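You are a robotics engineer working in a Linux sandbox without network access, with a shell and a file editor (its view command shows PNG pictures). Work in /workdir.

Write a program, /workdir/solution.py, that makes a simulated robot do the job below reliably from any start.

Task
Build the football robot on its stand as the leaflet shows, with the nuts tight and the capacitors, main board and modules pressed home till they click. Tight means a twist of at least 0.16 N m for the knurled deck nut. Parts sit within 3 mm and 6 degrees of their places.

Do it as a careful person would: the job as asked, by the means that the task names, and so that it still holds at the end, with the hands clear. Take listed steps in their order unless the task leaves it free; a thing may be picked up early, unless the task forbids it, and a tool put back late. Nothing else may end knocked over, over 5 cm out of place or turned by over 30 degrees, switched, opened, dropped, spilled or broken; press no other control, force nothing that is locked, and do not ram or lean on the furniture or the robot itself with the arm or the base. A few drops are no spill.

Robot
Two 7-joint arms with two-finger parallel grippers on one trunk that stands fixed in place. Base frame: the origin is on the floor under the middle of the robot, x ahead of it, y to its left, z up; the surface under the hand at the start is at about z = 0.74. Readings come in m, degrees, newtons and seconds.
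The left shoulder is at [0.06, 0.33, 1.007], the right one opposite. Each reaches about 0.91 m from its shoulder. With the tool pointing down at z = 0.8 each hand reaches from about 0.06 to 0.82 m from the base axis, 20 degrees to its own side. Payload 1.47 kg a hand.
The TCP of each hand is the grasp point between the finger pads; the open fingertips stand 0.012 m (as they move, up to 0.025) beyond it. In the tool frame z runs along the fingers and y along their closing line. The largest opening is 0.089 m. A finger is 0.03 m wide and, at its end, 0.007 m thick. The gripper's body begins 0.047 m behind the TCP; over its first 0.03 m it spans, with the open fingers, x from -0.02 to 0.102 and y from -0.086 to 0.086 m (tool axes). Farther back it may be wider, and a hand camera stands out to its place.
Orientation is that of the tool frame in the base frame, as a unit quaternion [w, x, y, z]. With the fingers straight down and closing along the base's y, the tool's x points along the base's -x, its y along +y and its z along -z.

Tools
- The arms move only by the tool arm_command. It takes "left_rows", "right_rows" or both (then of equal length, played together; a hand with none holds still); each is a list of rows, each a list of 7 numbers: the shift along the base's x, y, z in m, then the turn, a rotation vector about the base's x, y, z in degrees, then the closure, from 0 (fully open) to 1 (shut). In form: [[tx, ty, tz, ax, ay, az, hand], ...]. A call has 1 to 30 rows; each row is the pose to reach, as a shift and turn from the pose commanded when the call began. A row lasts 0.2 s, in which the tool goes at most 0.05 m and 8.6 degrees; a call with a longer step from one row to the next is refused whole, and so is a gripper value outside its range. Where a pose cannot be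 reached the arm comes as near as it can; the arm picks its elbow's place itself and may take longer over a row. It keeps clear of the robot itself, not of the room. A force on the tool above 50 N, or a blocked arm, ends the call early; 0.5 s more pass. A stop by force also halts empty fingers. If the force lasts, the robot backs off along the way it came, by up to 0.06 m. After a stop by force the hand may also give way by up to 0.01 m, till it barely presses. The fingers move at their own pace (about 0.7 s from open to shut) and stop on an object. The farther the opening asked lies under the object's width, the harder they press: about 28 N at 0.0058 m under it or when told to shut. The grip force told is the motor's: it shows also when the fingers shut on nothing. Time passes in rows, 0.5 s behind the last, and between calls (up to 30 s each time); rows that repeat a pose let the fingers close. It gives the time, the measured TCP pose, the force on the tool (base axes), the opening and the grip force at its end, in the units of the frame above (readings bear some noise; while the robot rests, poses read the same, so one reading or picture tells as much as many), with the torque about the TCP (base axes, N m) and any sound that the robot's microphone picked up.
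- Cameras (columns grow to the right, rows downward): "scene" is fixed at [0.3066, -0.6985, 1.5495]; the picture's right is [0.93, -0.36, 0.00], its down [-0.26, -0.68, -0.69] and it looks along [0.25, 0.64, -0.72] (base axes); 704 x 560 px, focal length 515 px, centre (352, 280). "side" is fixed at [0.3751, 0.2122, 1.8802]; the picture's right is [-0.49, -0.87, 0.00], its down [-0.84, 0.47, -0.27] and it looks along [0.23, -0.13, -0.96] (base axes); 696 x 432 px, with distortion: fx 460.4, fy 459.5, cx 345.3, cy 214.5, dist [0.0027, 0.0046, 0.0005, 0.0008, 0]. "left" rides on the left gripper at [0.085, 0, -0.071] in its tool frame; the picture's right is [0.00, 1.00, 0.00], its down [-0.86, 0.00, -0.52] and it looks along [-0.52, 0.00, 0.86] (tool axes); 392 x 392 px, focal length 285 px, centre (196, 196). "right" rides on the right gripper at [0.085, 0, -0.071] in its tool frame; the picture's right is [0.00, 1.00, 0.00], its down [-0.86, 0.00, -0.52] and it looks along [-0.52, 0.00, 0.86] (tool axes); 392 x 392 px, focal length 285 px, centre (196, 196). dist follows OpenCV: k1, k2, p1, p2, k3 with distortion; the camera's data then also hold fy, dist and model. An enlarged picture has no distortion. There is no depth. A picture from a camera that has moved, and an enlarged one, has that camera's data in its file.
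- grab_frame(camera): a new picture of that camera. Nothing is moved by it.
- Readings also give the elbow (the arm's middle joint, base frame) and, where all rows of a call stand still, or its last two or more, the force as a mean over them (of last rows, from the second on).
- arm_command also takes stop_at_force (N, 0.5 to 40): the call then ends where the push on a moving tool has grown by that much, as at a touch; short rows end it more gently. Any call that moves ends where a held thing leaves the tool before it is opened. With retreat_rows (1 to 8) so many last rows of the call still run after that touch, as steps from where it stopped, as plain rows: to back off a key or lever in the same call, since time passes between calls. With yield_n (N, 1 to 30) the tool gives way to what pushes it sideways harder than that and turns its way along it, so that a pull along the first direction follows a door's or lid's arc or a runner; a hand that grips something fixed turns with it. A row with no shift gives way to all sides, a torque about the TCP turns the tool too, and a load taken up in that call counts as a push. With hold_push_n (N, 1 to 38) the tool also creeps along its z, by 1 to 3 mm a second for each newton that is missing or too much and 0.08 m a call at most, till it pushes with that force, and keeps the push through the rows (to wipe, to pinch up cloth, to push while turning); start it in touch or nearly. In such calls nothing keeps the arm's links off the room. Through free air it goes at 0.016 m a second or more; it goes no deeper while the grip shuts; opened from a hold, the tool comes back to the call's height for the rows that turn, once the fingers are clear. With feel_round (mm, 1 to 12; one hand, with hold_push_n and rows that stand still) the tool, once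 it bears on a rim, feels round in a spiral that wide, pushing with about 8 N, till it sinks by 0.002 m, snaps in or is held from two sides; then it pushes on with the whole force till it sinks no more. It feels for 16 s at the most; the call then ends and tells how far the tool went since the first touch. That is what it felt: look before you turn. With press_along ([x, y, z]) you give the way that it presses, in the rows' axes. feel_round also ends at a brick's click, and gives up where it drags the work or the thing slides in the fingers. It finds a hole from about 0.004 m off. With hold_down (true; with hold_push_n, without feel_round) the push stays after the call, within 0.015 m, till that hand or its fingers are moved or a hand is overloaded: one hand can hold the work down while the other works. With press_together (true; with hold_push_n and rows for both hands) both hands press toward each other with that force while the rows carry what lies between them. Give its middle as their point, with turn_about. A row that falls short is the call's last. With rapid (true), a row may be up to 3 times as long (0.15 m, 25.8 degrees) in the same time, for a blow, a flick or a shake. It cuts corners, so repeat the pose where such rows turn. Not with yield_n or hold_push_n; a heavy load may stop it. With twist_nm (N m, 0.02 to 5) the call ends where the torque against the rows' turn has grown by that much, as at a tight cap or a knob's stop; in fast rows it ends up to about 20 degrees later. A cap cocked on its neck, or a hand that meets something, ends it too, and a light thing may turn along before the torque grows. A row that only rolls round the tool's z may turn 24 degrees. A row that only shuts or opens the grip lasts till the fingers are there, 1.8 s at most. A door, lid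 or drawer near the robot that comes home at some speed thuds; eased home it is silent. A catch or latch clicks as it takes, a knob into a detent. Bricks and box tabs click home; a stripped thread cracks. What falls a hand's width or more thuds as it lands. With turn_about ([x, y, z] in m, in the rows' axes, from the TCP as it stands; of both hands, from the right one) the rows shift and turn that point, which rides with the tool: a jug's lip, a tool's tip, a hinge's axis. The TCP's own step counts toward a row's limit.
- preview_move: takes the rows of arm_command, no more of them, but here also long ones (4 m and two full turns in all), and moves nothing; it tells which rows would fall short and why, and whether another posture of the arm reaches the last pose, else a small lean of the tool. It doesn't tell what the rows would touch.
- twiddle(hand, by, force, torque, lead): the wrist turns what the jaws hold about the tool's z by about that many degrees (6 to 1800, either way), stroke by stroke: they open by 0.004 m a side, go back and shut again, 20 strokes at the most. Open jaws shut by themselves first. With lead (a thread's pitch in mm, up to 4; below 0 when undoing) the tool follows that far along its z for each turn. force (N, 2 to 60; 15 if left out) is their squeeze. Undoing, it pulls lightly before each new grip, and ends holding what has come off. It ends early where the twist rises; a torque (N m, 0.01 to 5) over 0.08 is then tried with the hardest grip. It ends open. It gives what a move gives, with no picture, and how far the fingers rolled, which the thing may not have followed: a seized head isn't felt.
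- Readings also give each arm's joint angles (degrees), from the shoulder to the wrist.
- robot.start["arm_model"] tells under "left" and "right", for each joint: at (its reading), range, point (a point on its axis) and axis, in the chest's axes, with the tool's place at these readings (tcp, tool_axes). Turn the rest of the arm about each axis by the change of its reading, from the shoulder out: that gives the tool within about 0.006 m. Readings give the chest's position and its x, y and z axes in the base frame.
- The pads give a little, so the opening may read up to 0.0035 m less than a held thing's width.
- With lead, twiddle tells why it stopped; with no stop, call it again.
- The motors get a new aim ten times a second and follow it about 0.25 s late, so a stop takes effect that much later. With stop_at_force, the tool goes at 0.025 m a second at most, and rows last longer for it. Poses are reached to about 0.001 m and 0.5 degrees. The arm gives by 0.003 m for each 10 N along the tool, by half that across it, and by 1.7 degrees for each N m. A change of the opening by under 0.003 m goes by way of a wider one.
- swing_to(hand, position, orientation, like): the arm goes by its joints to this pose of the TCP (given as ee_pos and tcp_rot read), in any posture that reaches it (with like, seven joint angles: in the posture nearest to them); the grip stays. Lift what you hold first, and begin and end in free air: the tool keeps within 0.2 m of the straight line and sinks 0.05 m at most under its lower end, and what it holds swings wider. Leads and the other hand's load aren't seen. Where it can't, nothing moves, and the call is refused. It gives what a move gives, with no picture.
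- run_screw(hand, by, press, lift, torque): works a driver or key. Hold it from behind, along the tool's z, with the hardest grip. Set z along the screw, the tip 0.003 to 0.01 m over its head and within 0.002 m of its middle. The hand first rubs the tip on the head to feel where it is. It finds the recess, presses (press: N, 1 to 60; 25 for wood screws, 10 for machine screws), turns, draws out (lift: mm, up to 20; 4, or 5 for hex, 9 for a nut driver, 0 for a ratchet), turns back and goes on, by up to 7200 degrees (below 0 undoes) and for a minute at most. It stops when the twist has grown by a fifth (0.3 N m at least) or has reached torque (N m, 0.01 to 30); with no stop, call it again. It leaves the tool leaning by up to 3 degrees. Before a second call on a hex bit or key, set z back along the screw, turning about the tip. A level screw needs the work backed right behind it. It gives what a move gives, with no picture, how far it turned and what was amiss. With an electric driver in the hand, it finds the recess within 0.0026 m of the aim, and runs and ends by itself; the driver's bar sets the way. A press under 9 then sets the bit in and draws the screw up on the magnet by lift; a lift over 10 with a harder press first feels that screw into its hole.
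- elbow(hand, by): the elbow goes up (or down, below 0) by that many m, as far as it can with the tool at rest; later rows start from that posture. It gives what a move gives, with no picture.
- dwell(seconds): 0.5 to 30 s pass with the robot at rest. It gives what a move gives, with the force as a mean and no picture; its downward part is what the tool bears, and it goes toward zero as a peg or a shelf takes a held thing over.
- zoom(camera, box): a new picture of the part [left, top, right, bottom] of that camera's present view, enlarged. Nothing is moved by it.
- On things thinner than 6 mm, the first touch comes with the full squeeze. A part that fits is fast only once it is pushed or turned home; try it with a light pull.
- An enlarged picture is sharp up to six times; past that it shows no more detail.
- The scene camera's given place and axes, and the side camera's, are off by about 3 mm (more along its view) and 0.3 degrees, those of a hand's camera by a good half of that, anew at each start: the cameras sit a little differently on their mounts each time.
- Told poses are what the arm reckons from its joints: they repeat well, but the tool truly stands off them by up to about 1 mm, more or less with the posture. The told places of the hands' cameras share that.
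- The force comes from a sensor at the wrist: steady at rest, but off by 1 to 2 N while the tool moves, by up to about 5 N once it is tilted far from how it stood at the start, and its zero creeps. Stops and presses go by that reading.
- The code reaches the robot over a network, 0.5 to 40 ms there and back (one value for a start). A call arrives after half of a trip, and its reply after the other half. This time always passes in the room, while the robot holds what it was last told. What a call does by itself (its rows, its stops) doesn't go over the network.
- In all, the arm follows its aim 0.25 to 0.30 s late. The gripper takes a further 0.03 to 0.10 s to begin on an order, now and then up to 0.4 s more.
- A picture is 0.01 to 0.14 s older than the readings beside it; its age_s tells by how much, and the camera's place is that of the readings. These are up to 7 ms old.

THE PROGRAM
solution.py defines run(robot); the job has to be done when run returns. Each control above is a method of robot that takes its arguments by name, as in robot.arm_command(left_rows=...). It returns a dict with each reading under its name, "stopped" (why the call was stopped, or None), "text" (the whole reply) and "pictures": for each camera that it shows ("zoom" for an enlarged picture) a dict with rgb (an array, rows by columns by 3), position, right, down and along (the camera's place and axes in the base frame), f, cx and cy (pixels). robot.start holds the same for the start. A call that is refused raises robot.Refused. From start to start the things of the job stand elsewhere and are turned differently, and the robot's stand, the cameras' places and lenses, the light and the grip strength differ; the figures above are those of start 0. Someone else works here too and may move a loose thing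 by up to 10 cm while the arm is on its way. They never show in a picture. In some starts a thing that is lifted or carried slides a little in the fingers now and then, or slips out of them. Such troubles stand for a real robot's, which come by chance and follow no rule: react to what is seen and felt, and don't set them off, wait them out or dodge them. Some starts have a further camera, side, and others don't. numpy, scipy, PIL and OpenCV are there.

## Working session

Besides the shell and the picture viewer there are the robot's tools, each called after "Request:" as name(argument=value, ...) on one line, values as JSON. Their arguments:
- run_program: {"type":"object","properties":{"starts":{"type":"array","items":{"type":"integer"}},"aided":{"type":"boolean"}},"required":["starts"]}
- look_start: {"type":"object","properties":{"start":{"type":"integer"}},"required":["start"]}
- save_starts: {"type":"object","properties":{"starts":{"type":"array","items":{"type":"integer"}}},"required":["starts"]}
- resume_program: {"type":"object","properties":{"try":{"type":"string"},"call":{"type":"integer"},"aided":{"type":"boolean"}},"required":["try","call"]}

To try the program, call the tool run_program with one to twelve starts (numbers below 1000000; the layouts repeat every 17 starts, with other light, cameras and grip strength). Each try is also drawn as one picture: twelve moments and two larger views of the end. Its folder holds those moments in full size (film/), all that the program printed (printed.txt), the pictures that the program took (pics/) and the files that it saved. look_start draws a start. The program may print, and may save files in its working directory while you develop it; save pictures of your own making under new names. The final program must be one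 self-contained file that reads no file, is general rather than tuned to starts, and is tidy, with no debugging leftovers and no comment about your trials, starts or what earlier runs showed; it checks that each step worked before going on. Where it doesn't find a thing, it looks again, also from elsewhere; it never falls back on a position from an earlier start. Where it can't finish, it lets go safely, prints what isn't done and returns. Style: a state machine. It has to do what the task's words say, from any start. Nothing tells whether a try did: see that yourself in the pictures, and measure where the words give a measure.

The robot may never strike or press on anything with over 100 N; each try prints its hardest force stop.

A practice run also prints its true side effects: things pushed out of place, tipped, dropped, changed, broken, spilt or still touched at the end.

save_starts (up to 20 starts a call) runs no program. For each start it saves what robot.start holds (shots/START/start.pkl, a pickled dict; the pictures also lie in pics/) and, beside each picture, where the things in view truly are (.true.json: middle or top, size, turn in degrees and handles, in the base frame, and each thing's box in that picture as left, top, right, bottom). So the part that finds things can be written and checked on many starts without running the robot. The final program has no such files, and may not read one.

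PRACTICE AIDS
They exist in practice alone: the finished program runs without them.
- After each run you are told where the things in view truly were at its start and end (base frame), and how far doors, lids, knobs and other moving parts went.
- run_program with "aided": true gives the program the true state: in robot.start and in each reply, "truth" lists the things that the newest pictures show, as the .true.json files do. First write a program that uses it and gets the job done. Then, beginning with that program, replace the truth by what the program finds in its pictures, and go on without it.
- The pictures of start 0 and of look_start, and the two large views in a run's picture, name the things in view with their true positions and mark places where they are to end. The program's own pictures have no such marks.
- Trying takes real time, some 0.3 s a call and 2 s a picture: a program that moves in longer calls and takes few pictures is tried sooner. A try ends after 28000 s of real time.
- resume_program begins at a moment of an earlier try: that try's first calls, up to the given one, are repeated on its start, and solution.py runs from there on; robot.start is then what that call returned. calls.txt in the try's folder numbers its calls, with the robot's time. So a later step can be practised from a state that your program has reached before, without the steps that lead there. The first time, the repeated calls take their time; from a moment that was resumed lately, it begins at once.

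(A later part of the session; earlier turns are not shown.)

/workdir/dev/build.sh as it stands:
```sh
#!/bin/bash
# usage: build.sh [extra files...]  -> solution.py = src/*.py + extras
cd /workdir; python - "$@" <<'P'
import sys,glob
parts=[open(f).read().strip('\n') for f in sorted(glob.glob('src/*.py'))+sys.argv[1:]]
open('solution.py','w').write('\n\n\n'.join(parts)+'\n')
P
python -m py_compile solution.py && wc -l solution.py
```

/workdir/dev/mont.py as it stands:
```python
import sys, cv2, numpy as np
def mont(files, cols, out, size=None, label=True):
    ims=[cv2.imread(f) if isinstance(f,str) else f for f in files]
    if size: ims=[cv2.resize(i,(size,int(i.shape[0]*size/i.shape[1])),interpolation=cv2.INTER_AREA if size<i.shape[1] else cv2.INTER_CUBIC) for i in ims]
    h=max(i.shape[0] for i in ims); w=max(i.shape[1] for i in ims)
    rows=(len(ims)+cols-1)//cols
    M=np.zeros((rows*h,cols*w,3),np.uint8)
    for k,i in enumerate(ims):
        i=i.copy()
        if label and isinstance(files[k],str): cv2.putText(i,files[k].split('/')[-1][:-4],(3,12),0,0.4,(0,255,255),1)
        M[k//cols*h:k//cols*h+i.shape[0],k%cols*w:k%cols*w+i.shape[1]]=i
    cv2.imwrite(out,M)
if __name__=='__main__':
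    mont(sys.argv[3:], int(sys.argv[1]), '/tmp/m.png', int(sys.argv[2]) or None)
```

```bash
cd /workdir; head -c 29000 src/60_job.py
```

```text
# ---------------------------------------------------------------- the job

State = enum.Enum("State", "CALIBRATE SURVEY CHOOSE INSPECT PLAN PICK STAGE ALIGN INSERT PRESS SCREW VERIFY REVIEW "
                           "RECOVER FINISH DONE")
PATIENCE = 20       # how often a state may come up for one step
TWISTS = (0.24,) * 15 + (0.2, 0.2, 0.18, 0.18, 0.17, 0.17)     # N m, stroke by stroke: a weak grip slips at the highest
OVERVIEW = (46, 0, 346, 300)


def centred(held, grip):
    """The pose that a part takes in the tool frame as the fingers close on it."""
    meant = held @ grip.tool
    square = pose(meant[:3, 3] * [1, 0, 1]) @ swing(meant[:3, 1], Y) @ pose(rot=meant[:3, :3])
    return square @ inv(grip.tool)


class Job:
    """The state machine: each state is a method that returns the next state."""

    def __init__(self, robot):
        self.scene, self.hands = Scene(), [Hand(robot, "left"), Hand(robot, "right")]
        self.hand = self.hands[1]           # the one that has the table to itself
        self.thing = self.place = None      # the part in hand or next in turn, and where to look for it
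        self.way = self.held = None         # the plan for it, and its pose in the tool frame while it is held
        self.fast = False                   # whether it has clicked home or been screwed tight
        self.visits, self.shunned = collections.Counter(), []

    def run(self):
        state = State.CALIBRATE
        while state is not State.DONE:
            state = self.advance(state)

    def advance(self, state):
        self.visits[self.step, state] += 1
        if self.visits[self.step, state] > PATIENCE:
            state = State.FINISH
        try:
            return getattr(self, state.name.lower())()
        except Exception as trouble:
            print(f"{state.name.lower()}: {trouble}")
            self.log("trouble", trouble)
            return State.DONE if state is State.FINISH else State.RECOVER

    @property
    def steps(self):
        """The steps that are still to do."""
        return [step for step in STEPS if not any(thing.seated is step for thing in self.scene.things)]

    @property
    def step(self):
        return next(iter(self.steps), None)

    @property
    def chassis(self):
        return self.scene.all("chassis")[0]

    def seat(self, step, near):
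        """The pose that a step's part is to have: of those that fit, the nearest to a given one."""
        seat = self.scene.all(step.host)[0].pose @ step.seat
        return min((seat @ turn(Z, 360 * k / step.ways) for k in range(step.ways)), key=lambda T: apart(T, near)[1])

    def tries(self, state):
        return self.visits[self.step, state]

    # -- getting about

    def use(self, hand):
        """Give the table to this hand."""
        if hand is not self.hand:
            self.park()
        self.hand = hand
        if hand.tangle > 115:
            self.park()

    def park(self, tangle=80):
        """Take the hand out of the way, and there untangle an arm that is tangled more than that."""
        hand = self.hand
        for goal in (hand.rest, pose(np.r_[hand.pose[:2, 3], 1080], hand.pose[:3, :3])):
            if apart(hand.pose, hand.rest)[0] > 20:
                with contextlib.suppress(OutOfReach):
                    self.fly(goal)
        if hand.tangle > tangle or apart(hand.pose, hand.rest)[0] > 20:
            hand.swing_to_rest()

    def travel(self, goal):
        """Fly to a pose, by way of the resting place if the arm gets tangled."""
        try:
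            self.fly(goal)
        except OutOfReach:
            if self.hand.tangle < 115:
                raise
            self.park()
            self.fly(goal)

    def fly(self, goal):
        """Up, across and down to a pose, over all that stands on the table."""
        hand, level = self.hand, self.scene.level(self.thing if self.held is not None else None) + 18
        riders = [(fingers(round(hand.opening)), np.eye(4)), (PALM, np.eye(4))]
        riders += [(self.thing.kind.shape, self.held)] if self.held is not None else []

        def raised(T):
            for _ in range(3):
                T = hand.eased(shift(z=max(level - min(lowest(shape, T @ S) for shape, S in riders), 0)) @ T)
            return T

        hand.go(*map(raised, [hand.pose, *hand.route([goal], 150, 40)]), goal)

    def outlooks(self, hand, point, distance, count):
        """Poses from which the hand's camera sees a point from well different sides; they vary from look to look."""
        options, level, bodies, rng = [], self.scene.level() + 15, self.scene.bodies(), self.scene.rng
        tall = [thing.body for thing in self.scene.things if np.linalg.norm(thing.middle - point) > 0.6 * thing.kind.shape.radius]
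        for yaw, pitch, lean in itertools.product(np.arange(rng.uniform(0, 20), 360, 20), (-24, -12, 6), (0, 15, 30, 45)):
            T = hand.leaned(viewing(point, yaw, pitch, distance), lean, point)
            eye = (T @ HAND_CAMERA)[:3, 3]
            slant, strain = angle(eye - point, Z), hand.strain(T)
            if strain < 0.9 and slant < 60 and lowest(fingers(89), T) > level:
                hidden = first_hit(tall, eye, unit(point - eye)[None])[0][0] < distance - 25
                cost = 0.4 * strain ** 2 + abs(slant - 36) / 40 + lean / 100 + hidden + rng.uniform(0, 0.15)
                options.append((cost, eye - point, T))
        chosen = []
        while options and len(chosen) < count:
            best = min(range(len(options)), key=lambda k: options[k][0]
                       - sum(min(angle(options[k][1], sight), 60) for _, sight, _ in chosen) / 30)
            option = options.pop(best)
            if hand_gap(option[2], FULL_OPENING, bodies) > 20:
                chosen.append(option)
        return sorted((T for _, _, T in chosen), key=lambda T: hand.winding(T) * np.sign(-hand.winding(hand.pose)))

    def look_round(self, point, reach, distance, count, hand=None):
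        """Pictures of what lies within reach of a point."""
        hand = hand or min(self.hands, key=lambda hand: np.linalg.norm(point - hand.shoulder) - 40 * (hand is self.hand))
        self.use(hand)
        hand.raise_elbow()
        if hand.opening < 20:
            hand.open_to(FULL_OPENING)
        pictures = []
        for T in self.outlooks(hand, point, distance, count):
            with contextlib.suppress(OutOfReach):
                self.travel(T)
            pictures.append(hand.close_up(point[None], reach))
        return pictures

    # -- finding things

    def calibrate(self):
        """Find how each hand's camera sits; where the fingers do not stand out, try before other backgrounds."""
        for hand in self.hands:
            hand.open_to(FULL_OPENING)
            for y in (330, 440, 220):
                if hand.calibrate():
                    break
                self.use(hand)
                self.travel(tool_pose((480, y * hand.side, 1060), 90 * hand.side))
        return State.SURVEY

    def survey(self):
        """Sweep the table with each hand's camera, by another path each time."""
        pictures, sweep = [], sum(count for (_, state), count in self.visits.items() if state is State.SURVEY) - 1
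        for hand in self.hands:
            self.use(hand)
            hand.open_to(FULL_OPENING)
            for k, y in enumerate((560, 455, 325, 195, 65)):
                x, lean = ((480, 10), (570, -1))[(k + sweep) % 2]
                camera = shift(x, (y - 20 * (sweep % 3)) * hand.side, 1185) @ turn(Y, -lean) @ tool_pose((0, 0, 0), 90 * hand.side, 17)
                with contextlib.suppress(OutOfReach):
                    self.travel(camera @ shift(*-HAND_CAMERA[:3, 3]))
                pictures += [hand.picture((0, 0, 236, 236)), hand.picture((156, 0, 392, 236))]
            if hand is self.hands[0] and not self.scene.all("leaflet"):
                self.travel(tool_pose((540 - 15 * (sweep % 3), -10, 1120), 0, -30))
                pictures.append(hand.picture())
        self.scene.find_fixtures(pictures)
        if not self.scene.all("chassis"):
            return State.SURVEY
        self.scene.take_in(pictures)
        if not self.loose():
            self.scene.take_in(pictures, fallen=KINDS[self.step.name])
        return State.REVIEW

    def loose(self):
        return [thing for thing in self.scene.all(self.step.name) if not thing.seated]

    def choose(self):
        self.way = None
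        if not self.steps or not self.loose() and self.tries(State.SURVEY) >= 4:
            return State.FINISH
        if not self.loose():
            return State.INSPECT if self.tries(State.INSPECT) else State.SURVEY
        seat = self.seat(self.step, np.eye(4))[:3, 3]
        self.place = min((thing.middle for thing in self.loose()), key=lambda place: np.linalg.norm(place - seat) - 20 * place[2]
                         + 900 * sum(np.linalg.norm(T[:3, 3] - place) < 45 for hand, T in self.shunned if hand is None))
        return State.INSPECT

    def inspect(self):
        """Look closely at the part; where it is not there or does not lie as usual, look wider and for any way up."""
        kind, least = KINDS[self.step.name], LIKELY - 0.05 * (self.tries(State.INSPECT) - 1)
        for reach, distance in ((kind.shape.radius + 45, 270), (190, 400)):
            pictures = self.look_round(self.place, reach, distance, 3)
            for fallen in (None, kind):
                self.scene.take_in(pictures, around(self.place, reach), fallen)
                near = [thing for thing in self.loose() if np.linalg.norm(thing.middle - self.place) < reach - 20]
                thing = min(near, key=lambda thing: np.linalg.norm(thing.middle - self.place), default=None)
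                if thing and thing.merit > SURE and not self.scene.missing(kind):
                    break
            if thing and thing.merit > least:
                well_seen = distance < 300 and np.linalg.norm(thing.middle - self.place) < 30
                self.thing, self.place = thing, thing.middle
                return State.PLAN if well_seen else State.INSPECT
        return State.SURVEY if self.tries(State.SURVEY) < 4 else State.CHOOSE

    def planner(self):
        return Planner(self.scene, self.hands, self.thing, self.step, self.shunned)

    def plan(self):
        if self.thing.kind.shape.round:
            self.thing.pose = self.thing.pose @ turn(Z, heading(self.thing.pose[2, :2]))
        self.way = self.planner().plan()
        if self.way is None:
            self.shunned.append((None, pose(self.place)))
            return State.CHOOSE
        return State.PICK

    # -- handling

    def pick(self):
        hand, grip, thing = self.way.hand, self.way.grip, self.thing
        shape, others = thing.kind.shape, self.scene.bodies(thing)
        self.use(hand)
        hand.open_to(self.way.opening)
        self.travel(thing.pose @ grip.tool @ shift(z=-HOVER))
        picture = hand.close_up(apply(thing.pose, shape.corners))
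        thing.pose, borne = refine(shape, thing.pose, [picture], (0.8, 0.8, 0.3, 0.3, 0.3, 0.1 if shape.round else 1), others)
        self.log("hover", borne, thing, picture)
        if borne < (0.4 if self.tries(State.PICK) < 5 else 0.25) * thing.borne:
            return State.INSPECT
        tool = thing.pose @ grip.tool
        if not hand.feel_to(tool @ shift(z=-8), tool, force=7):
            raise Trouble(f"the fingers met something on their way to the {thing.kind.name}")
        hand.settle(tool)
        hand.open_to(0)
        self.log("grip", hand.opening, grip.width, hand.force)
        if not -3 < hand.opening - grip.width < 2:
            raise Trouble(f"the fingers closed to {hand.opening:.0f} mm on the {thing.kind.name}")
        self.held = centred(inv(hand.pose) @ thing.pose, grip)
        self.lift(LIFT)
        self.check_hold(0.8)
        return State.ALIGN if self.way.final else State.STAGE

    def lift(self, height):
        """Lift the held part straight up; if it is stuck, leave it."""
        start = self.hand.pose
        on_robot = np.linalg.norm((start - self.chassis.pose)[:2, 3]) < 100
        if not self.hand.feel_to(shift(z=height) @ start, force=min(5 + self.tries(State.RECOVER), 14) if on_robot else 14) \
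                and self.holds():
            self.hand.feel_to(start, force=18)
            self.let_go(6)
            raise Trouble(f"the {self.thing.kind.name} does not come up")

    def holds(self):
        return self.held is not None and self.hand.opening > max(self.way.grip.width - 9, 5)

    def check_hold(self, depth=0.4):
        """See that the part is still in the fingers, and how it sits there; its depth may be off by that much."""
        hand, thing, shape = self.hand, self.thing, self.thing.kind.shape
        if not self.holds():
            raise Trouble(f"the {thing.kind.name} has slipped out")
        picture = hand.close_up(apply(hand.pose @ self.held, shape.corners), 10)
        tool = hand.tool_in(picture)

        def fit(held, slope, slide, *sigma):
            """The fit from a pose that has slid so far along the pads, at that slope to the fingers."""
            pivot = tool @ shift(z=tip_depth(hand.opening) - 6) @ turn(Y, slope)
            start = pose(slide * pivot[:3, 2]) @ tool @ held
            return refine(shape, start, [picture], (*sigma, 0.1 if shape.round else 0.5), self.scene.bodies(thing), pivot)

        T, borne = fit(self.held, 0, 0, 0.7, 0.4, depth, 0.4, 1.5)
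        then, now = (heading(-S[2, [2, 0]]) for S in (thing.pose @ inv(self.held), tool))
        slid, borne_slid = max((fit(self.held, slope, slide, 1 + abs(slide) / 12, 0.4, 2.5, 0.5, 5) for slide in (-4, 0, 5, 10, 15)
                                for slope in np.linspace(then, now, 1 + round(abs(now - then) / 30))), key=lambda fit: fit[1])
        self.log("held", borne, offset(inv(tool) @ T, self.held), borne_slid, offset(inv(tool) @ slid, self.held), hand.opening, (picture, shape, T))
        if borne_slid > 1.12 * borne + 0.03:
            T, borne = fit(inv(tool) @ slid, 0, 0, 0.7, 0.4, 0.7, 0.4, 1.5)
            self.log("SLID", borne, (picture, shape, T))
        self.held, thing.pose = inv(tool) @ T, T
        if borne < 0.17:
            raise Trouble(f"the {thing.kind.name} does not sit in the fingers as it should")
        return picture

    def let_go(self, extra):
        hand = self.hand
        self.thing.pose, self.held = hand.pose @ self.held, None
        self.place = self.thing.middle
        hand.open_to(hand.opening + extra)
        hand.go(hand.pose @ shift(z=-HOVER), pace=0.4)

    def stage(self):
        """Put the part down on the table, to grip it anew."""
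        hand, goal = self.hand, self.way.goal
        self.travel(shift(z=28) @ goal @ inv(self.held))
        with contextlib.suppress(Trouble):
            self.check_hold()
        for force in (4, 6):
            if self.holds() and self.height() > 2.5:
                hand.feel_to(shift(z=-8) @ goal @ inv(self.held), force=force, stride=2)
                self.log("staged", hand.force, self.height())
        self.let_go(10)
        return State.INSPECT

    def refit(self, thing, pictures, width):
        """The level pose of the chassis or of a fitted part, as these pictures show it."""
        shape = CHASSIS if thing is self.chassis else thing.kind.shape
        lean, spin = (1.0, 1.5) if thing.kind.name == "deck" else (0.1, 0.8)
        sigma = width, width, 0.35, lean, lean, spin * width
        T, borne = refine(shape, thing.pose, pictures, sigma, self.scene.bodies(thing))
        self.log(thing.kind.name, borne, offset(T, thing.pose), (pictures[-1], shape, T))
        return levelled(T, thing.pose[2, 3]) if borne > 0.25 else thing.pose

    def track(self, pictures, width):
        """Follow the robot that is being built as it shifts on its stand."""
        topmost = next((deck for deck in self.scene.all("deck") if deck.seated), self.chassis)
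        move = self.refit(topmost, pictures, width) @ inv(topmost.pose)
        for thing in self.scene.things:
            if thing.seated or thing is self.chassis:
                thing.pose = move @ thing.pose
        for board in self.scene.all("board"):
            if board.seated:
                board.pose = self.refit(board, pictures, 0.4)

    def align(self):
        """Bring the part over its seat, and see the two together."""
        hand, step = self.hand, self.step
        self.travel(shift(z=step.rise) @ self.way.goal @ inv(self.held))
        self.check_hold()
        home = self.way.goal @ inv(self.held)
        if max(apart(home, self.way.goal @ self.way.grip.tool)) > 3:
            if hand.strain(home) > 1 or hand_gap(home, hand.opening + 5, self.scene.bodies(self.thing)) < 0.3:
                raise Trouble(f"the {step.name} has slid too far to be fitted")
        if step.rise > step.entry + 20:
            hand.go(shift(z=step.rise) @ home, pace=0.4)
        if not hand.feel_to(shift(z=step.entry + 8) @ home, force=8):
            raise Trouble(f"the {step.name} met something above its seat")
        self.track([self.check_hold(), hand.picture(OVERVIEW)], 1.0)
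        self.way.goal = self.seat(step, self.way.goal)
        return State.INSERT

    def height(self):
        """How high the held part is over the place where it is to be let go."""
        return (self.hand.pose @ self.held)[2, 3] - self.way.goal[2, 3]

    def insert(self):
        hand, step = self.hand, self.step
        home, enough = self.way.goal @ inv(self.held), 4 if step.finish == "rest" else step.entry - 2
        hand.settle(shift(z=step.entry + 4) @ home)
        hand.heard.clear()
        self.log("over", self.height(), offset(hand.pose, home))
        hand.feel_to(shift(z=-3) @ home, force=5, stride=1.5)
        self.log("down", self.height(), offset(hand.pose, home), hand.force, bool(hand.stopped), hand.heard, hand.elbow.round())
        for radius in (3, 3)[:1 + (step.entry > 20)]:
            if self.holds() and self.height() > enough:
                hand.play([hand.pose] * 3, hold_push_n=12, feel_round=radius, press_along=[0, 0, -1])
                self.log("felt", self.height(), offset(hand.pose, home), hand.force, hand.text)
        if not self.holds() or self.height() > enough:
            raise Trouble(f"the {step.name} does not go in")
        self.fast = False
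        if step.finish == "rest":
            self.let_go(5)
        return {"rest": State.VERIFY, "click": State.PRESS, "screw": State.SCREW}[step.finish]

    def press(self):
        """Press the part home: as it is held, or else with the shut fingertips."""
        hand, shape = self.hand, self.thing.kind.shape
        if self.held is not None:
            if not hand.clicked:
                hand.feel_to(shift(z=-18) @ hand.pose, force=15, stride=1.5)
            self.log("pressed", self.height(), hand.force, hand.stopped, hand.heard)
            self.let_go(5)
        if not hand.clicked:
            top = self.way.goal @ pose(shape.corners[:, 2].max() * Z, self.way.grip.tool[:3, :3]) @ shift(z=-tip_depth(0))
            hand.open_to(0)
            self.travel(shift(z=self.step.entry + 8) @ top)
            hand.feel_to(shift(z=-25) @ top, force=32, stride=1.5)
            self.log("tips", offset(hand.pose, top), hand.force, hand.stopped, hand.heard)
            hand.go(shift(z=HOVER) @ top, pace=0.4)
            hand.open_to(self.way.opening)
        self.fast = hand.clicked
        return State.VERIFY

    def screw(self):
        """Run the nut down till it is tight; where it binds too soon or does not take, bring it off again."""
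        hand, grip, turned = self.hand, self.way.grip, 0
        tool = levelled(hand.pose @ self.held, self.way.goal[2, 3] + self.height()) @ grip.tool
        self.thing.pose, self.held, self.place = self.way.goal, None, self.way.goal[:3, 3]
        hand.open_to(grip.width + 8)
        hand.settle(tool)
        for twist in TWISTS:
            turned += hand.stroke(shift(z=max(-THREAD * turned / 360, self.way.goal[2, 3] + grip.tool[2, 3] - tool[2, 3])) @ tool,
                                  grip.width + 8, twist)
            self.log("stroke", twist, turned, offset(hand.pose, tool)[:3], hand.force, hand.torque[2], hand.opening)
            if abs(hand.opening - grip.width) > 3:
                raise Trouble("the nut is not on its post")
            if hand.stopped:
                break
        self.fast = bool(hand.stopped) and turned > 1400
        if hand.stopped and not self.fast:
            hand.unscrew()
        if not self.fast and hand.feel_to(shift(z=8) @ hand.pose, force=4, stride=2):
            self.held = inv(grip.tool)
            raise Trouble("the nut does not run down")
        hand.open_to(grip.width + 8)
        hand.go(hand.pose @ shift(z=-HOVER), pace=0.4)
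        return State.VERIFY

    # -- checking

    def sits(self, thing, step, pictures, width):
        """Whether these pictures show a part in its seat."""
        shape, seat = thing.kind.shape, self.seat(step, thing.pose)
        sigma = width, width, width, 2 * width, 2 * width, 0.1 if shape.round else 2 * width
        T, thing.borne = refine(shape, seat, pictures, sigma, self.scene.bodies(thing))
        distance, degrees = apart(T, seat)
        self.log("sits", thing.kind.name, thing.borne, offset(T, seat), (pictures[-1], shape, T))
        good = thing.borne > 0.24 and distance < 3 and degrees < 5.5
        thing.pose = levelled(T, seat[2, 3]) if good else T
        return good

    def look_over(self, count, hand=None):
        """Pictures of the robot from all round, and its pose by them."""
        pictures = self.look_round(self.chassis.pose[:3, 3] + 40 * Z, 105, 290, count, hand)
        self.track(pictures, 1.5)
        return pictures

    def verify(self):
        """See that the part is in its seat: from where the hand is, or in doubt from all round."""
        step, thing = self.step, self.thing
        thing.pose = self.way.goal
        if step.finish == "screw" or not self.sits(thing, step, [self.hand.picture(OVERVIEW)], 1.0):
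            thing.pose = self.way.goal
            if not self.sits(thing, step, self.look_over(3, self.hand), 1.5):
                if not self.fast and step.finish != "screw":
                    print(f"verify: the {step.name} is not in its seat")
                    self.place = thing.middle
                    return State.PLAN if thing.borne > 0.4 else State.INSPECT
                thing.pose = self.seat(step, thing.pose)
        if step.finish == "click" and not self.fast and self.tries(State.PRESS) < 3:
            self.way.goal = thing.pose
            return State.PRESS
        if step.finish != "rest" and not self.fast:
            print(f"perhaps not done: {step}")
        thing.seated, self.shunned, self.way = step, [], None
        return State.REVIEW if self.step is None or self.step.name == "deck" else State.CHOOSE

    def review(self):
        """Look the robot over: a part that has left its seat has to be fitted again."""
        covered = any(deck.seated for deck in self.scene.all("deck"))
        parts = [thing for thing in self.scene.things if thing.seated and thing.seated.finish == "rest"
                 and (not covered or thing.kind.name == "battery")]
        for _ in range(2):
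            pictures = self.look_over(3)
            parts = [thing for thing in parts if not self.sits(thing, thing.seated, pictures, 1.5)]
            if not parts:
                break
        for thing in parts:
            print(f"review: the {thing.kind.name} has left its seat")
            thing.seated = None
        return State.CHOOSE

    # -- setbacks and the end

    def recover(self):
        """Get the hand free, and choose where to go on."""
        hand, way = self.hand, self.way
        hand.open_to(0 if self.held is not None else hand.opening + 8 * (hand.closure > 0.99))
        if way:
            self.shunned.append((way.hand, (self.thing.pose if self.held is None else way.goal) @ way.grip.tool))
        if self.holds():
            self.lift(max(self.step.rise - self.height(), 3) if way.final else 20)
            if way.final and self.tries(State.ALIGN) % 3:
                return State.ALIGN
            self.way = self.planner().put_down(hand, Grip(inv(self.held), way.grip.width))
            if self.way and self.tries(State.RECOVER) < PATIENCE - 2:
                return State.STAGE
            self.way = way
            return State.FINISH
        if self.held is not None:
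            self.place = np.r_[apply(hand.pose @ self.held, self.thing.kind.shape.middle)[:2], TABLE + 20]
            self.held = None
            self.scene.things.remove(self.thing)
        if lowest(fingers(round(hand.opening)), hand.pose) < self.scene.level():
            with contextlib.suppress(OutOfReach):
                hand.go(hand.pose @ shift(z=-45), pace=0.4)
        if self.tries(State.RECOVER) % 3 == 0:
            self.park(0)
        self.way = None
        return State.SURVEY if not self.scene.all("chassis") else State.INSPECT if way else State.CHOOSE

    def finish(self):
        """Let go of what is still held, take the hands away, and tell what is not done."""
        for step in self.steps:
            print(f"not done: {step}")
        if self.holds():
            self.hand.feel_to(shift(z=-200) @ self.hand.pose, force=4)
            self.let_go(10)
        self.park()
        return State.DONE

    def log(self, *what):
        pass


def run(robot):
    Job(robot).run()
```

```bash
cd /workdir; ls runs | tail -12; grep -n -i "refus\|trouble" runs/025_start31/log.txt | head -10 | cut -c1-260; grep -n -i "refus\|trouble" runs/025_start34/log.txt | head -10 | cut -c1-260; cat dev/x_dev.py; cat dev/mk.py
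```

```text
022_start6
022_start7
023_start2
024_start2
025_start27
025_start29
025_start30
025_start31
025_start32
025_start33
025_start34
025_start42
16:     66 trouble the fingers closed to 0 mm on the solenoid
408:     814 trouble row 1 steps farther than a row can; nothing moved
417:     835 trouble the nut does not come up
426:     856 trouble the nut does not come up
436:     875 trouble the nut does not come up
445:     892 trouble the nut does not come up
454:     914 trouble the nut does not come up
464:     935 trouble the nut does not come up
473:     955 trouble the nut does not come up
484:     989 trouble the nut does not come up
332:     630 trouble the nut has slipped out
400:     788 trouble row 1 steps farther than a row can; nothing moved
411:     821 trouble the nut does not come up
420:     841 trouble the nut does not come up
430:     866 trouble the nut does not come up
439:     885 trouble the nut does not come up
448:     905 trouble the nut does not come up
458:     928 trouble the nut does not come up
467:     948 trouble the nut does not come up
476:     969 trouble the nut does not come up
def run(robot):
    import pickle, time, os, json, re, traceback
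    np.set_printoptions(precision=2,suppress=True,linewidth=200)
    RESUME=globals().get('RESUME'); spent={}; cams={}; out_file=open('log.txt','w')
    def say(*a): print(*a,file=out_file,flush=True)
    class Spy:
        Refused=robot.Refused; n=0; start=dict(robot.start); last=robot.start
        def __getattr__(s,name):
            def f(**k):
                s.n+=1
                t=time.time(); r=getattr(robot,name)(**k); spent[name]=spent.get(name,0)+time.time()-t
                if name=='swing_to': say('      ! swing',s.n,k['hand'],r[k['hand']+'_joint angles'])
                if 'left_ee_pos' in r: s.last=r
                s.truth=r.get('truth') or s.truth
                for l in r['text'].split('\n'):
                    if l.startswith('heard') or (l.startswith('stopped') and 'as much as was asked' not in l): say('      !',s.n,l[:230])
                return r
            return f
    spy=Spy(); spy.truth=[]
    if RESUME:
        d=pickle.loads(RESUME); spy.start=d['start']; spy.n=d['n']
    job=Job(spy); state=State.CALIBRATE
    def dump(state):
        sc=job.scene; w=job.way
        d=dict(n=spy.n,state=state.name,start={k:v for k,v in spy.start.items() if k not in('pictures','truth')},last={k:v for k,v in spy.last.items() if k not in('pictures','truth')},
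            things=[(t.kind.name,t.pose,t.borne,t.merit,t.seated and STEPS.index(t.seated)+1) for t in sc.things],thing=sc.things.index(job.thing) if job.thing in sc.things else None,
            cameras=[h.camera for h in job.hands],shunned=[(h and job.hands.index(h),T) for h,T in job.shunned],visits={(s and STEPS.index(s)+1,t.name):c for (s,t),c in job.visits.items()},closure=[h.closure for h in job.hands],heard=[h.heard for h in job.hands],hand=job.hands.index(job.hand),held=job.held,
            way=w and (job.hands.index(w.hand),(w.grip.tool,w.grip.width,w.grip.flaw,w.grip.final),w.opening,w.goal,w.final),step=job.step and STEPS.index(job.step),
            extra={k:v for k,v in vars(job).items() if isinstance(v,(int,float,bool,np.ndarray,np.bool_)) and k!='held'})
        pickle.dump(d,open(f'state_{spy.n:04d}_{state.name}.pkl','wb'))
    if RESUME:
        sc=job.scene; sc.things=[Thing(KINDS[n],T,b,m,STEPS[k-1] if k else None) for n,T,b,m,k in d['things']]; job.thing=None if d['thing'] is None else sc.things[d['thing']]
        for h,m,c,he in zip(job.hands,d.get('cameras') or [HAND_CAMERA@m for m in d['mounts']],d['closure'],d['heard']): h.camera=m; h.closure=c; h.read(d["last"]); h.aim=h.pose; h.heard=he
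        job.hand=job.hands[d['hand']]; job.held=d['held']; spy.last=d['last']; vars(job).update(d['extra'])
        if d['way']: a,g,o,goal,fin=d['way']; job.way=Plan(job.hands[a],Grip(*g),o,goal,fin)
        job.shunned=[(None if h is None else job.hands[h],T) for h,T in d.get('shunned',[])]; job.visits.update({(STEPS[s-1] if s else None,State[t]):c for (s,t),c in d.get('visits',{}).items()})
        state=State[d['state']]
    TN={'drive':'drive unit','solenoid':'kicker solenoid','dribbler':'dribbler head','sleeve':'spacer sleeve','deck':'deck plate','battery':'battery pack','capacitor':'kicker capacitor','nut':'knurled deck nut','board':'main board'}
    def vs_truth(kind,T):
        c=apply(T,kind.shape.middle); tt=[t for t in spy.truth if t['name']==TN.get(kind.name)]
        if not tt: return ''
        t=min(tt,key=lambda t:np.linalg.norm(np.array(t['centre'])*1000-c))
        return f"[truth-est {(np.array(t['centre'])*1000-c).round(1)} tilt {t['tilt']}/{angle(T[:3,2],Z):.0f} yaw {t['yaw']}/{heading(T[:3,0]):.0f}]"
    def save(tag,p,shape,T):
        im=np.ascontiguousarray(p.rgb[...,::-1]); o=Outline(p,shape,T,[t.body for t in job.scene.things if t.kind.shape is not shape and not (shape is CHASSIS and t.kind.name=='chassis')])
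        if len(o.index):
            for q,s in zip(p.project(o.locate(T)[0])[0],o.signed): cv2.circle(im,tuple(int(round(x*8)) for x in q),7,(0,255,0) if s else (255,0,255),-1,cv2.LINE_AA,3)
        cv2.imwrite(f'v_{spy.n:04d}_{tag}.jpg',im,[cv2.IMWRITE_JPEG_QUALITY,85])
    def log(tag,*what):
        out=[]
        for w in what:
            if isinstance(w,tuple) and isinstance(w[0],Picture): save(tag,*w)
            elif isinstance(w,Picture): save(tag,w,*job.thing.body)
            elif isinstance(w,Thing): out.append(vs_truth(w.kind,w.pose))
            elif isinstance(w,Exception): out.append(str(w)[:200] if isinstance(w,(Trouble,robot.Refused)) else 'BUG '+traceback.format_exc())
            elif isinstance(w,(float,np.floating)): out.append(f'{w:.2f}')
            elif isinstance(w,str): out.append(' '.join(l for l in w.split('\n') if not re.match(r'(left|right)[_ ](ee|tcp|wrist|mean|open|finger|joint|elbow)|chest|time:|stopped|heard',l)))
            else: out.append(str(w))
        say('    ',spy.n,tag,*out)
    job.log=log
    def spy_pic(h):
        take=h.picture
        def picture(box=None):
            p=take(box); cv2.imwrite(f'p_{spy.n:04d}.jpg',p.rgb[...,::-1],[cv2.IMWRITE_JPEG_QUALITY,96,cv2.IMWRITE_JPEG_SAMPLING_FACTOR,cv2.IMWRITE_JPEG_SAMPLING_FACTOR_444])
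            cams[spy.n]=dict(hand=h.name,tool=h.tool_in(p),camera=p.pose,f=p.f,centre=p.centre,opening=h.opening,truth=spy.truth); return p
        h.picture=picture
    for h in job.hands: spy_pic(h)
    t0=time.time()
    if 'before' in globals(): state=before(job,state,spy) or state
    while state is not State.DONE:
        dump(state)
        if 'stop' in globals() and stop(job,state): break
        say(spy.n,state.name,job.step.name if job.step else '',f't{time.time()-t0:.0f} r{spy.last["time"]:.0f} tangle {job.hands[0].tangle:.0f} {job.hands[1].tangle:.0f}')
        was=state; state=job.advance(state)
        if was is State.SURVEY: say('   ',' '.join(f'{t.kind.name} {t.merit:.2f}' for t in job.scene.things),'MISSING',[k.name for k in KINDS.values() if job.scene.missing(k)])
        if was is State.CALIBRATE: say('   ',[offset(h.camera,HAND_CAMERA)[:3] for h in job.hands])
        if was is State.INSPECT and job.thing: say(f'    {job.thing.middle.round(0)} merit {job.thing.merit:.2f} borne {job.thing.borne:.2f}',vs_truth(job.thing.kind,job.thing.pose))
        if was is State.PLAN and state is State.PICK:
            w=job.way; say('   ',w.hand.name,f'w{w.grip.width} lean {angle((job.thing.pose@w.grip.tool)[:3,2],-Z):.0f}>{angle((w.goal@w.grip.tool)[:3,2],-Z):.0f} tilt {angle(job.thing.pose[:3,2],Z):.0f}>{angle(w.goal[:3,2],Z):.0f} open {w.opening:.0f} final {w.final} goal {w.goal[:3,3].round(0)}')
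        if was is State.REVIEW: say('    chassis',job.chassis.pose[:3,3],heading(job.chassis.pose[:3,0]))
    pickle.dump(cams,open('cams.pkl','wb'))
    print('calls',spy.n,'real',round(time.time()-t0),{k:round(v) for k,v in spent.items()},'cpu',round(time.process_time()),'left',len(job.steps))
"""usage: mk.py [RUN CALL] [-s 'stop expr'] [-x extra.py] -> solution.py with the dev harness"""
import sys,glob,subprocess,argparse
a=argparse.ArgumentParser(); a.add_argument('run',nargs='?'); a.add_argument('call',nargs='?',type=int); a.add_argument('-s'); a.add_argument('-x'); a.add_argument('-t'); a=a.parse_args()
x=''
if a.run:
    fs=sorted(glob.glob(f'/workdir/runs/{a.run}*/**/state_{a.call:04d}_{a.t or "*"}.pkl',recursive=True),key=lambda f:__import__('os').path.getmtime(f)); print(fs[0])
    x+=f'RESUME={open(fs[0],"rb").read()!r}\n'
if a.s: x+=f'def stop(job,state):\n    return {a.s}\n'
if a.x: x+=open(a.x).read()
open('/tmp/x.py','w').write(x+'\n')
subprocess.run(['bash','/workdir/dev/build.sh','/tmp/x.py','dev/x_dev.py'])
```

```bash
cd /workdir; cat dev/data.py; cat dev/t_screw.py; cat dev/t_plan.py; cat dev/short.sh
```

```text
import os; os.environ['OMP_NUM_THREADS']=os.environ['OPENBLAS_NUM_THREADS']='1'
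import sys,glob,json,pickle,os,time; sys.path.insert(0,'/workdir/dev')
from mont import mont
for f in sorted(glob.glob('/workdir/src/[0-6]*.py')): exec(compile(open(f).read(),f,'exec'))
src=open('/workdir/dev/measure.py').read(); exec(src[src.index('def draw'):src.index('def bundle')])
def load(f):
    d=json.load(open(f[:-4]+'.json')); R=Rotation.from_matrix(np.array([d['right'],d['down'],d['along']]).T).as_matrix()
    p=Picture(cv2.imread(f)[...,::-1].copy(),d['f'],(d['cx'],d['cy']),pose(1000*np.array(d['position']),R)); p.name=f; return p
np.set_printoptions(precision=2,suppress=True,linewidth=170)
SH={'drive unit':DRIVE,'kicker solenoid':SOLENOID,'dribbler head':DRIBBLER,'spacer sleeve':SLEEVE,'deck plate':DECK,'battery pack':BATTERY,'kicker capacitor':CAPACITOR,'knurled deck nut':NUT,'main board':BOARD}
def true_pose(t):
    sh=SH[t['name']]; R=turn(Z,t['yaw'])
    if t['name']=='drive unit' and t['tilt']>90: R=turn(Z,t['yaw']+180)@turn(Y,-t['tilt'])
    elif t['name']=='drive unit': R=R@turn(Y,-t['tilt'])
    return shift(*np.array(t['centre'])*1000)@R@shift(*-sh.middle)
TN={'drive unit':'drive','kicker solenoid':'solenoid','dribbler head':'dribbler','spacer sleeve':'sleeve','deck plate':'deck','battery pack':'battery','kicker capacitor':'capacitor','knurled deck nut':'nut','main board':'board'}
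def survey9(run):
    pics=[load(f) for f in [f for f in sorted(glob.glob(f'/workdir/runs/{run}/pics/*.png')) if '/000_' not in f][:17]]
    for p in pics: p.tool=p.pose@inv(HAND_CAMERA); p.blockers=[(fingers(89),p.tool)]
    return pics
def compare(scene,truth):
    out=[]
    for name,kind in KINDS.items():
        line=''
        for th in scene.all(name):
            T=th.pose; sh=kind.shape; c=th.middle; tt=[t_ for t_ in truth if TN.get(t_['name'])==name]; e=f'{c.round(0)} {heading(T[:3,0]):.0f}' if th.merit<1.2 else ''
            tilt=angle(T[:3,2],Z)
            if tt:
                t_=min(tt,key=lambda t_:np.linalg.norm(np.array(t_['centre'])*1000-c)); d=np.linalg.norm(c-np.array(t_['centre'])*1000)
                dy=0 if sh.round or tilt>30 else (heading(T[:3,0])-t_['yaw']+180)%360-180
                if name=='dribbler': dy=(dy+90)%180-90
                e=f"" if d<7 and abs(tilt-t_['tilt'])<9 and abs(dy)<9 else f"BAD {c.round(0)} d {d:.0f} tilt {tilt:.0f}/{t_['tilt']} dy {dy:.0f}"
            line+=f' {th.merit:.2f}'+(f' {e},' if e else '')
        out.append(name+(' MISSING' if scene.missing(kind) else '')+line)
    return ' '.join(out)
def run_dir(run): return sorted(glob.glob(f'/workdir/runs/{run}*'),key=len)[0]
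def state(run,n,kind='*'): return pickle.load(open(glob.glob(f'{run_dir(run)}/state_{n:04d}_{kind}.pkl')[0],'rb'))
def scene_of(d):
    sc=Scene(); sc.things=[Thing(KINDS[n],T,b,m,STEPS[k-1] if k else None) for n,T,b,m,k in d['things']]; return sc
@functools.lru_cache(None)
def cams_of(run): return pickle.load(open(run_dir(run)+'/cams.pkl','rb'))
def pic(run,n,d=None):
    c=cams_of(run)[n]; cam=c['camera'] if 'camera' in c else c['told']@d['mounts'][c['hand']=='right']
    p=Picture(cv2.imread(f'{run_dir(run)}/p_{n:04d}.jpg')[...,::-1].copy(),c['f'],c['centre']+.5,cam,[(fingers(round(c['opening'])),c['tool']),(PALM_FRONT,c['tool'])])
    p.tool,p.truth,p.n=c['tool'],c['truth'],n; return p
def pics(run,a,b,d=None): return [pic(run,n,d) for n in sorted(cams_of(run)) if a<n<=b]

def job_of(run,n,kind='*'):
    d=state(run,n,kind)
    class R: start=d['start']
    job=Job(R); job.scene=sc=scene_of(d); job.thing=None if d['thing'] is None else sc.things[d['thing']]
    for h,m,c in zip(job.hands,d.get('cameras') or [HAND_CAMERA@m for m in d['mounts']],d['closure']): h.camera=m; h.closure=c; h.read(d["last"]); h.aim=h.pose
    job.hand=job.hands[d['hand']]; job.held=d['held']; vars(job).update(d['extra'])
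    job.shunned=[(None if h is None else job.hands[h],T) for h,T in d.get('shunned',[])]
    if d['way']: a,g,o,goal,fin=d['way']; job.way=Plan(job.hands[a],Grip(*g),o,goal,fin)
    return job,d
exec(open('/workdir/dev/data.py').read())
for seat_at in (2180,9999,600):
    job,d=job_of('022_start2',621,'SCREW'); hand=job.hand; last=dict(d['last'])
    class Fake:
        Refused=ValueError; T=hand.pose.copy(); total=0; calls=0
        def reply(s,closure,stopped=None):
            x,y,z,w=Rotation.from_matrix(s.T[:3,:3]).as_quat(); s.calls+=1
            return dict(last,right_ee_pos=s.T[:3,3]/1000,right_tcp_rot=[w,x,y,z],right_opening=max(89*(1-closure),22.5)/1000,stopped=stopped,text='',**{'right_joint angles':[0,0,0,0,0,0,-hand.winding(s.T)]})
        def twiddle(s,**k): print(k); s.total=0; return s.reply(1,'it has come off its thread and is still held')
        def arm_command(s,right_rows,twist_nm=None,stop_at_force=None):
            T0=s.T; assert 1<=len(right_rows)<=30
            for r in right_rows:
                T=nudge(T0,np.r_[np.array(r[:3])*1000,r[3:6]]); dd,a=apart(T,s.T); rv=rotvec(inv(s.T)@T)
                assert dd<50 and (a<8.6 or a<24 and np.hypot(*rv[:2])<0.1 and dd<0.2),(dd,a,rv)
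                if stop_at_force and s.total>0: return s.reply(r[6],'force')
                s.T=T
                if twist_nm:
                    s.total+=a
                    if s.total>seat_at: return s.reply(r[6],'torque')
            return s.reply(r[6])
    hand.robot=Fake(); logs=[]; job.log=lambda *a:logs.append(a)
    try: print(job.screw(),job.fast)
    except Trouble as e: print('trouble',e,job.held is not None)
    print(len(logs),logs[0][1:4],logs[-1][1:4],hand.robot.calls)
exec(open('/workdir/dev/data.py').read())
class R: start=pickle.load(open('/workdir/shots/0/start.pkl','rb'))
hands=[Hand(R,'left'),Hand(R,'right')]
def chain(sc,th,step):
    line=''
    for k in range(5):
        if th.kind.shape.round: th.pose=th.pose@turn(Z,heading(th.pose[2,:2]))
        t=time.time(); P=Planner(sc,hands,th,step,()); p=P.plan()
        if p is None: return line+f' NO PLAN {th.middle.round(0)} tilt {angle(th.pose[:3,2],Z):.0f} t{time.time()-t:.1f}'
        a,b=th.pose@p.grip.tool,p.goal@p.grip.tool
        line+=f" [{p.hand.name[0]} w{p.grip.width:.0f} tilt {angle(th.pose[:3,2],Z):.0f}>{angle(p.goal[:3,2],Z):.0f} lean {angle(a[:3,2],-Z):.0f}>{angle(b[:3,2],-Z):.0f} room {P.room(a,p.grip.width,th.pose,(16,10,6))[1]:.1f}>{P.room(b,p.grip.width,p.goal,(5,) if p.final else (10,))[1]:.1f} s {p.hand.strain(a):.1f}>{p.hand.strain(b):.1f} t{time.time()-t:.1f}]"
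        if p.final: return line
        T=p.goal; line+=f' fall {lowest(th.kind.shape,T)-TABLE:.0f}'
        if angle(T[:3,2],Z)<35 and th.kind.name!='drive': T=pose(T[:3,3])@swing(T[:3,2],Z)@pose(rot=T[:3,:3])
        th.pose=shift(z=TABLE-lowest(th.kind.shape,T))@T
    return line+' LOOP'
if __name__=='__main__':
  for run in sys.argv[1:]:
    sc=Scene(); sc.things=[Thing(KINDS[n],T) for n,T in pickle.load(open(f'/tmp/{run}.pkl','rb'))]; print(run)
    for step in STEPS:
        th=[t for t in sc.all(step.name) if not t.seated]
        if not th: continue
        th=th[0]; line=chain(sc,th,step)
        th.pose=sc.all(step.host)[0].pose@step.seat; th.seated=step
        print(' ',step.name,line,flush=True)
grep -v -E " (held|over|hover|grip) [0-9-]" /workdir/runs/$1/log.txt | cut -c1-${2:-200} | awk '!/CHOOSE|PLAN |PICK|INSERT|VERIFY|PRESS/'
```

```bash
cd /workdir; sed -n 385,425p runs/025_start31/log.txt | cut -c1-220; echo; sed -n 380,412p runs/025_start34/log.txt | cut -c1-220; sed -n 808,816p runs/025_start31/calls.txt | cut -c1-420
```

```text
    left w22.6 lean 0>0 tilt 0>0 open 39 final True goal [547.  24. 828.]
750 PICK nut t1965 r1612 tangle 31 40
     754 hover 0.55 [truth-est [ 0.2 -0.7 -0.5] tilt 0/0 yaw -47.0/-90]
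     757 grip 22.30 22.60 [-0.71  0.09 -0.09]
     759 held 0.62 [-0.3  -0.01 -0.42 -0.    0.02 -0.  ] 0.62 [ 0.47 -0.   -1.17 -0.    0.91  0.  ] 22.30
759 ALIGN nut t1978 r1631 tangle 26 40
     761 held 0.66 [-0.01 -0.   -0.01 -0.01  0.07  0.  ] 0.66 [ 0.07 -0.   -0.08 -0.01  0.21  0.  ] 22.30
     763 held 0.62 [ 0.01  0.   -0.01 -0.    0.01  0.  ] 0.62 [ 0.67  0.02 -0.64 -0.01  0.58  0.  ] 22.30
     764 deck 0.63 [ 0.23  0.73  0.07  0.58 -0.38 -0.25]
764 INSERT nut t1986 r1636 tangle 19 40
     767 over 16.14 [ 0.01  0.41 16.14  0.03  0.18  0.11]
     768 down 7.44 [ 0.31  0.61  7.44  0.11  0.26 -0.05] [-0.4  0.3 -0.5] True [] [ 227.  264. 1244.]
768 SCREW nut t1993 r1641 tangle 19 40
     776 stroke 0.24 168.21 [ 0.    0.42 -0.17] [ 0.7  2.4 -0.4] 0.01 22.90
     780 stroke 0.24 336.04 [-1.1  -0.48 -0.97] [-3.9 -0.8  0.8] -0.02 22.90
     784 stroke 0.24 503.99 [ 0.4   0.12 -1.57] [-0.2  0.6  0.1] -0.01 22.90
     788 stroke 0.24 671.70 [ 0.3   0.32 -1.87] [0.4 2.  0.2] 0.01 22.90
     792 stroke 0.24 839.75 [ 0.4   0.02 -1.87] [-1.3 -0.1 -0.2] -0.02 22.00
     796 stroke 0.24 1007.85 [ 0.3   0.72 -3.77] [ 1.8  1.7 -0.2] -0.01 22.90
     800 stroke 0.24 1175.69 [ 0.6   0.52 -3.07] [ 1.2  2.1 -0.4] 0.01 22.90
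     804 stroke 0.24 1343.76 [ 0.    0.52 -3.87] [0.4 0.4 0. ] 0.01 22.90
     808 stroke 0.24 1511.82 [ 0.    0.42 -4.87] [-0.1  0.1 -0.1] -0.03 22.90
     812 stroke 0.24 1679.94 [ 0.9   0.52 -5.87] [0.8 2.  0. ] 0.00 22.00
     814 trouble row 1 steps farther than a row can; nothing moved
814 RECOVER nut t2106 r1712 tangle 26 40
816 INSPECT nut t2107 r1714 tangle 27 40
    [548.  25. 837.] merit 1.75 borne 0.72 [truth-est [ 0.1 -0.3 -0.4] tilt 0/0 yaw 70.0/-92]
823 PLAN nut t2130 r1732 tangle 26 40
    left w22.6 lean 0>0 tilt 0>0 open 39 final True goal [547.  25. 828.]
823 PICK nut t2131 r1732 tangle 26 40
     826 hover 0.67 [truth-est [ 0.2 -0.5 -0.5] tilt 0/0 yaw 70.0/-46]
     831 grip 22.30 22.60 [-0.1   0.37  0.12]
     835 trouble the nut does not come up
835 RECOVER nut t2153 r1760 tangle 34 40
836 INSPECT nut t2153 r1761 tangle 34 40
    [547.  25. 837.] merit 1.72 borne 0.68 [truth-est [-0.4 -0.2 -0.4] tilt 0/0 yaw 72.0/-47]
843 PLAN nut t2171 r1780 tangle 57 40
    left w22.6 lean 0>0 tilt 0>0 open 39 final True goal [547.  25. 828.]
843 PICK nut t2171 r1780 tangle 57 40
     847 hover 0.64 [truth-est [-0.4  0.1 -0.5] tilt 0/0 yaw 72.0/-89]
     852 grip 22.90 22.60 [-0.12 -0.08  0.  ]

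746 INSPECT nut t2033 r1566 tangle 43 41
    [448. -26. 747.] merit 1.42 borne 0.39 [truth-est [0.7 0.5 0.3] tilt 0/0 yaw 91.0/0]
753 PLAN nut t2051 r1583 tangle 43 33
    left w22.6 lean 0>0 tilt 0>0 open 39 final True goal [644.  27. 828.]
753 PICK nut t2052 r1583 tangle 43 33
     758 hover 0.48 [truth-est [0.8 0.4 0.2] tilt 0/0 yaw 91.0/150]
     762 grip 22.70 22.60 [-0.85  0.51  0.02]
     764 held 0.60 [-0.05  0.01 -0.53  0.01 -0.45  0.  ] 0.61 [ 1.08  0.03 -1.66  0.01 -0.03 -0.  ] 22.70
764 ALIGN nut t2076 r1608 tangle 63 57
     766 held 0.60 [-0.04  0.01 -0.08  0.   -0.1   0.  ] 0.60 [ 1.13  0.02 -1.19  0.01  0.33 -0.  ] 22.70
     768 held 0.61 [ 0.04  0.   -0.05  0.   -0.04  0.  ] 0.62 [ 1.21  0.01 -1.15  0.01  0.44  0.  ] 22.70
     769 deck 0.53 [ 0.2  -1.57  0.08  1.01 -0.01  0.12]
769 INSERT nut t2086 r1615 tangle 48 57
     772 over 16.83 [-0.44  0.27 16.83  0.22 -0.13  0.07]
     773 down 14.03 [ 0.06  0.17 14.03  0.18 -0.02  0.12] [-0.9  0.8 -0.3] True [] [ 244.  164. 1172.]
      ! 774 stopped in row 3 (left hand): it sank and bears again, or is held from two sides; the commanded pose is now the measured one
     774 felt 5.94 [-1.54  0.07  5.93  0.42 -0.91  0.58] [0.21 0.91 6.72] the left tool went since the first touch: [-0.0018, 0.0005, -0.0015]
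774 SCREW nut t2112 r1629 tangle 49 57
     782 stroke 0.24 168.43 [ 2.06  2.22 -0.57] [ 1.1  3.4 -0.3] 0.04 22.70
     786 stroke 0.24 337.06 [ 1.36  1.92 -0.57] [1.4 2.6 0.1] 0.04 22.40
     788 trouble row 1 steps farther than a row can; nothing moved
788 RECOVER nut t2135 r1646 tangle 29 57
790 INSPECT nut t2136 r1648 tangle 29 57
    [643.  27. 848.] merit 1.41 borne 0.51 [truth-est [ 0.8  0.3 -6.8] tilt 0/180 yaw -167.0/19]
803 INSPECT nut t2171 r1680 tangle 52 57
    [644.  26. 848.] merit 1.34 borne 0.47 [truth-est [ 0.   0.6 -6.8] tilt 0/180 yaw -167.0/-25]
809 PLAN nut t2191 r1705 tangle 57 57
    left w22.6 lean 48>60 tilt 180>72 open 39 final False goal [447. -43. 752.]
809 PICK nut t2200 r1705 tangle 57 57
     813 hover 0.32 [truth-est [ 0.7  1.2 -6.3] tilt 0/180 yaw -167.0/-121]
     817 grip 22.40 22.60 [-0.03 -0.71 -0.2 ]
     821 trouble the nut does not come up
821 RECOVER nut t2226 r1742 tangle 65 57
808 1704.1 s arm_command
809 1705.1 s arm_command
810 1707.6 s arm_command
811 1708.6 s arm_command
812 1710.7 s arm_command
813 1711.7 s arm_command
814 1712.4 s arm_command
815 1714.0 s arm_command
816 1718.4 s arm_command
```

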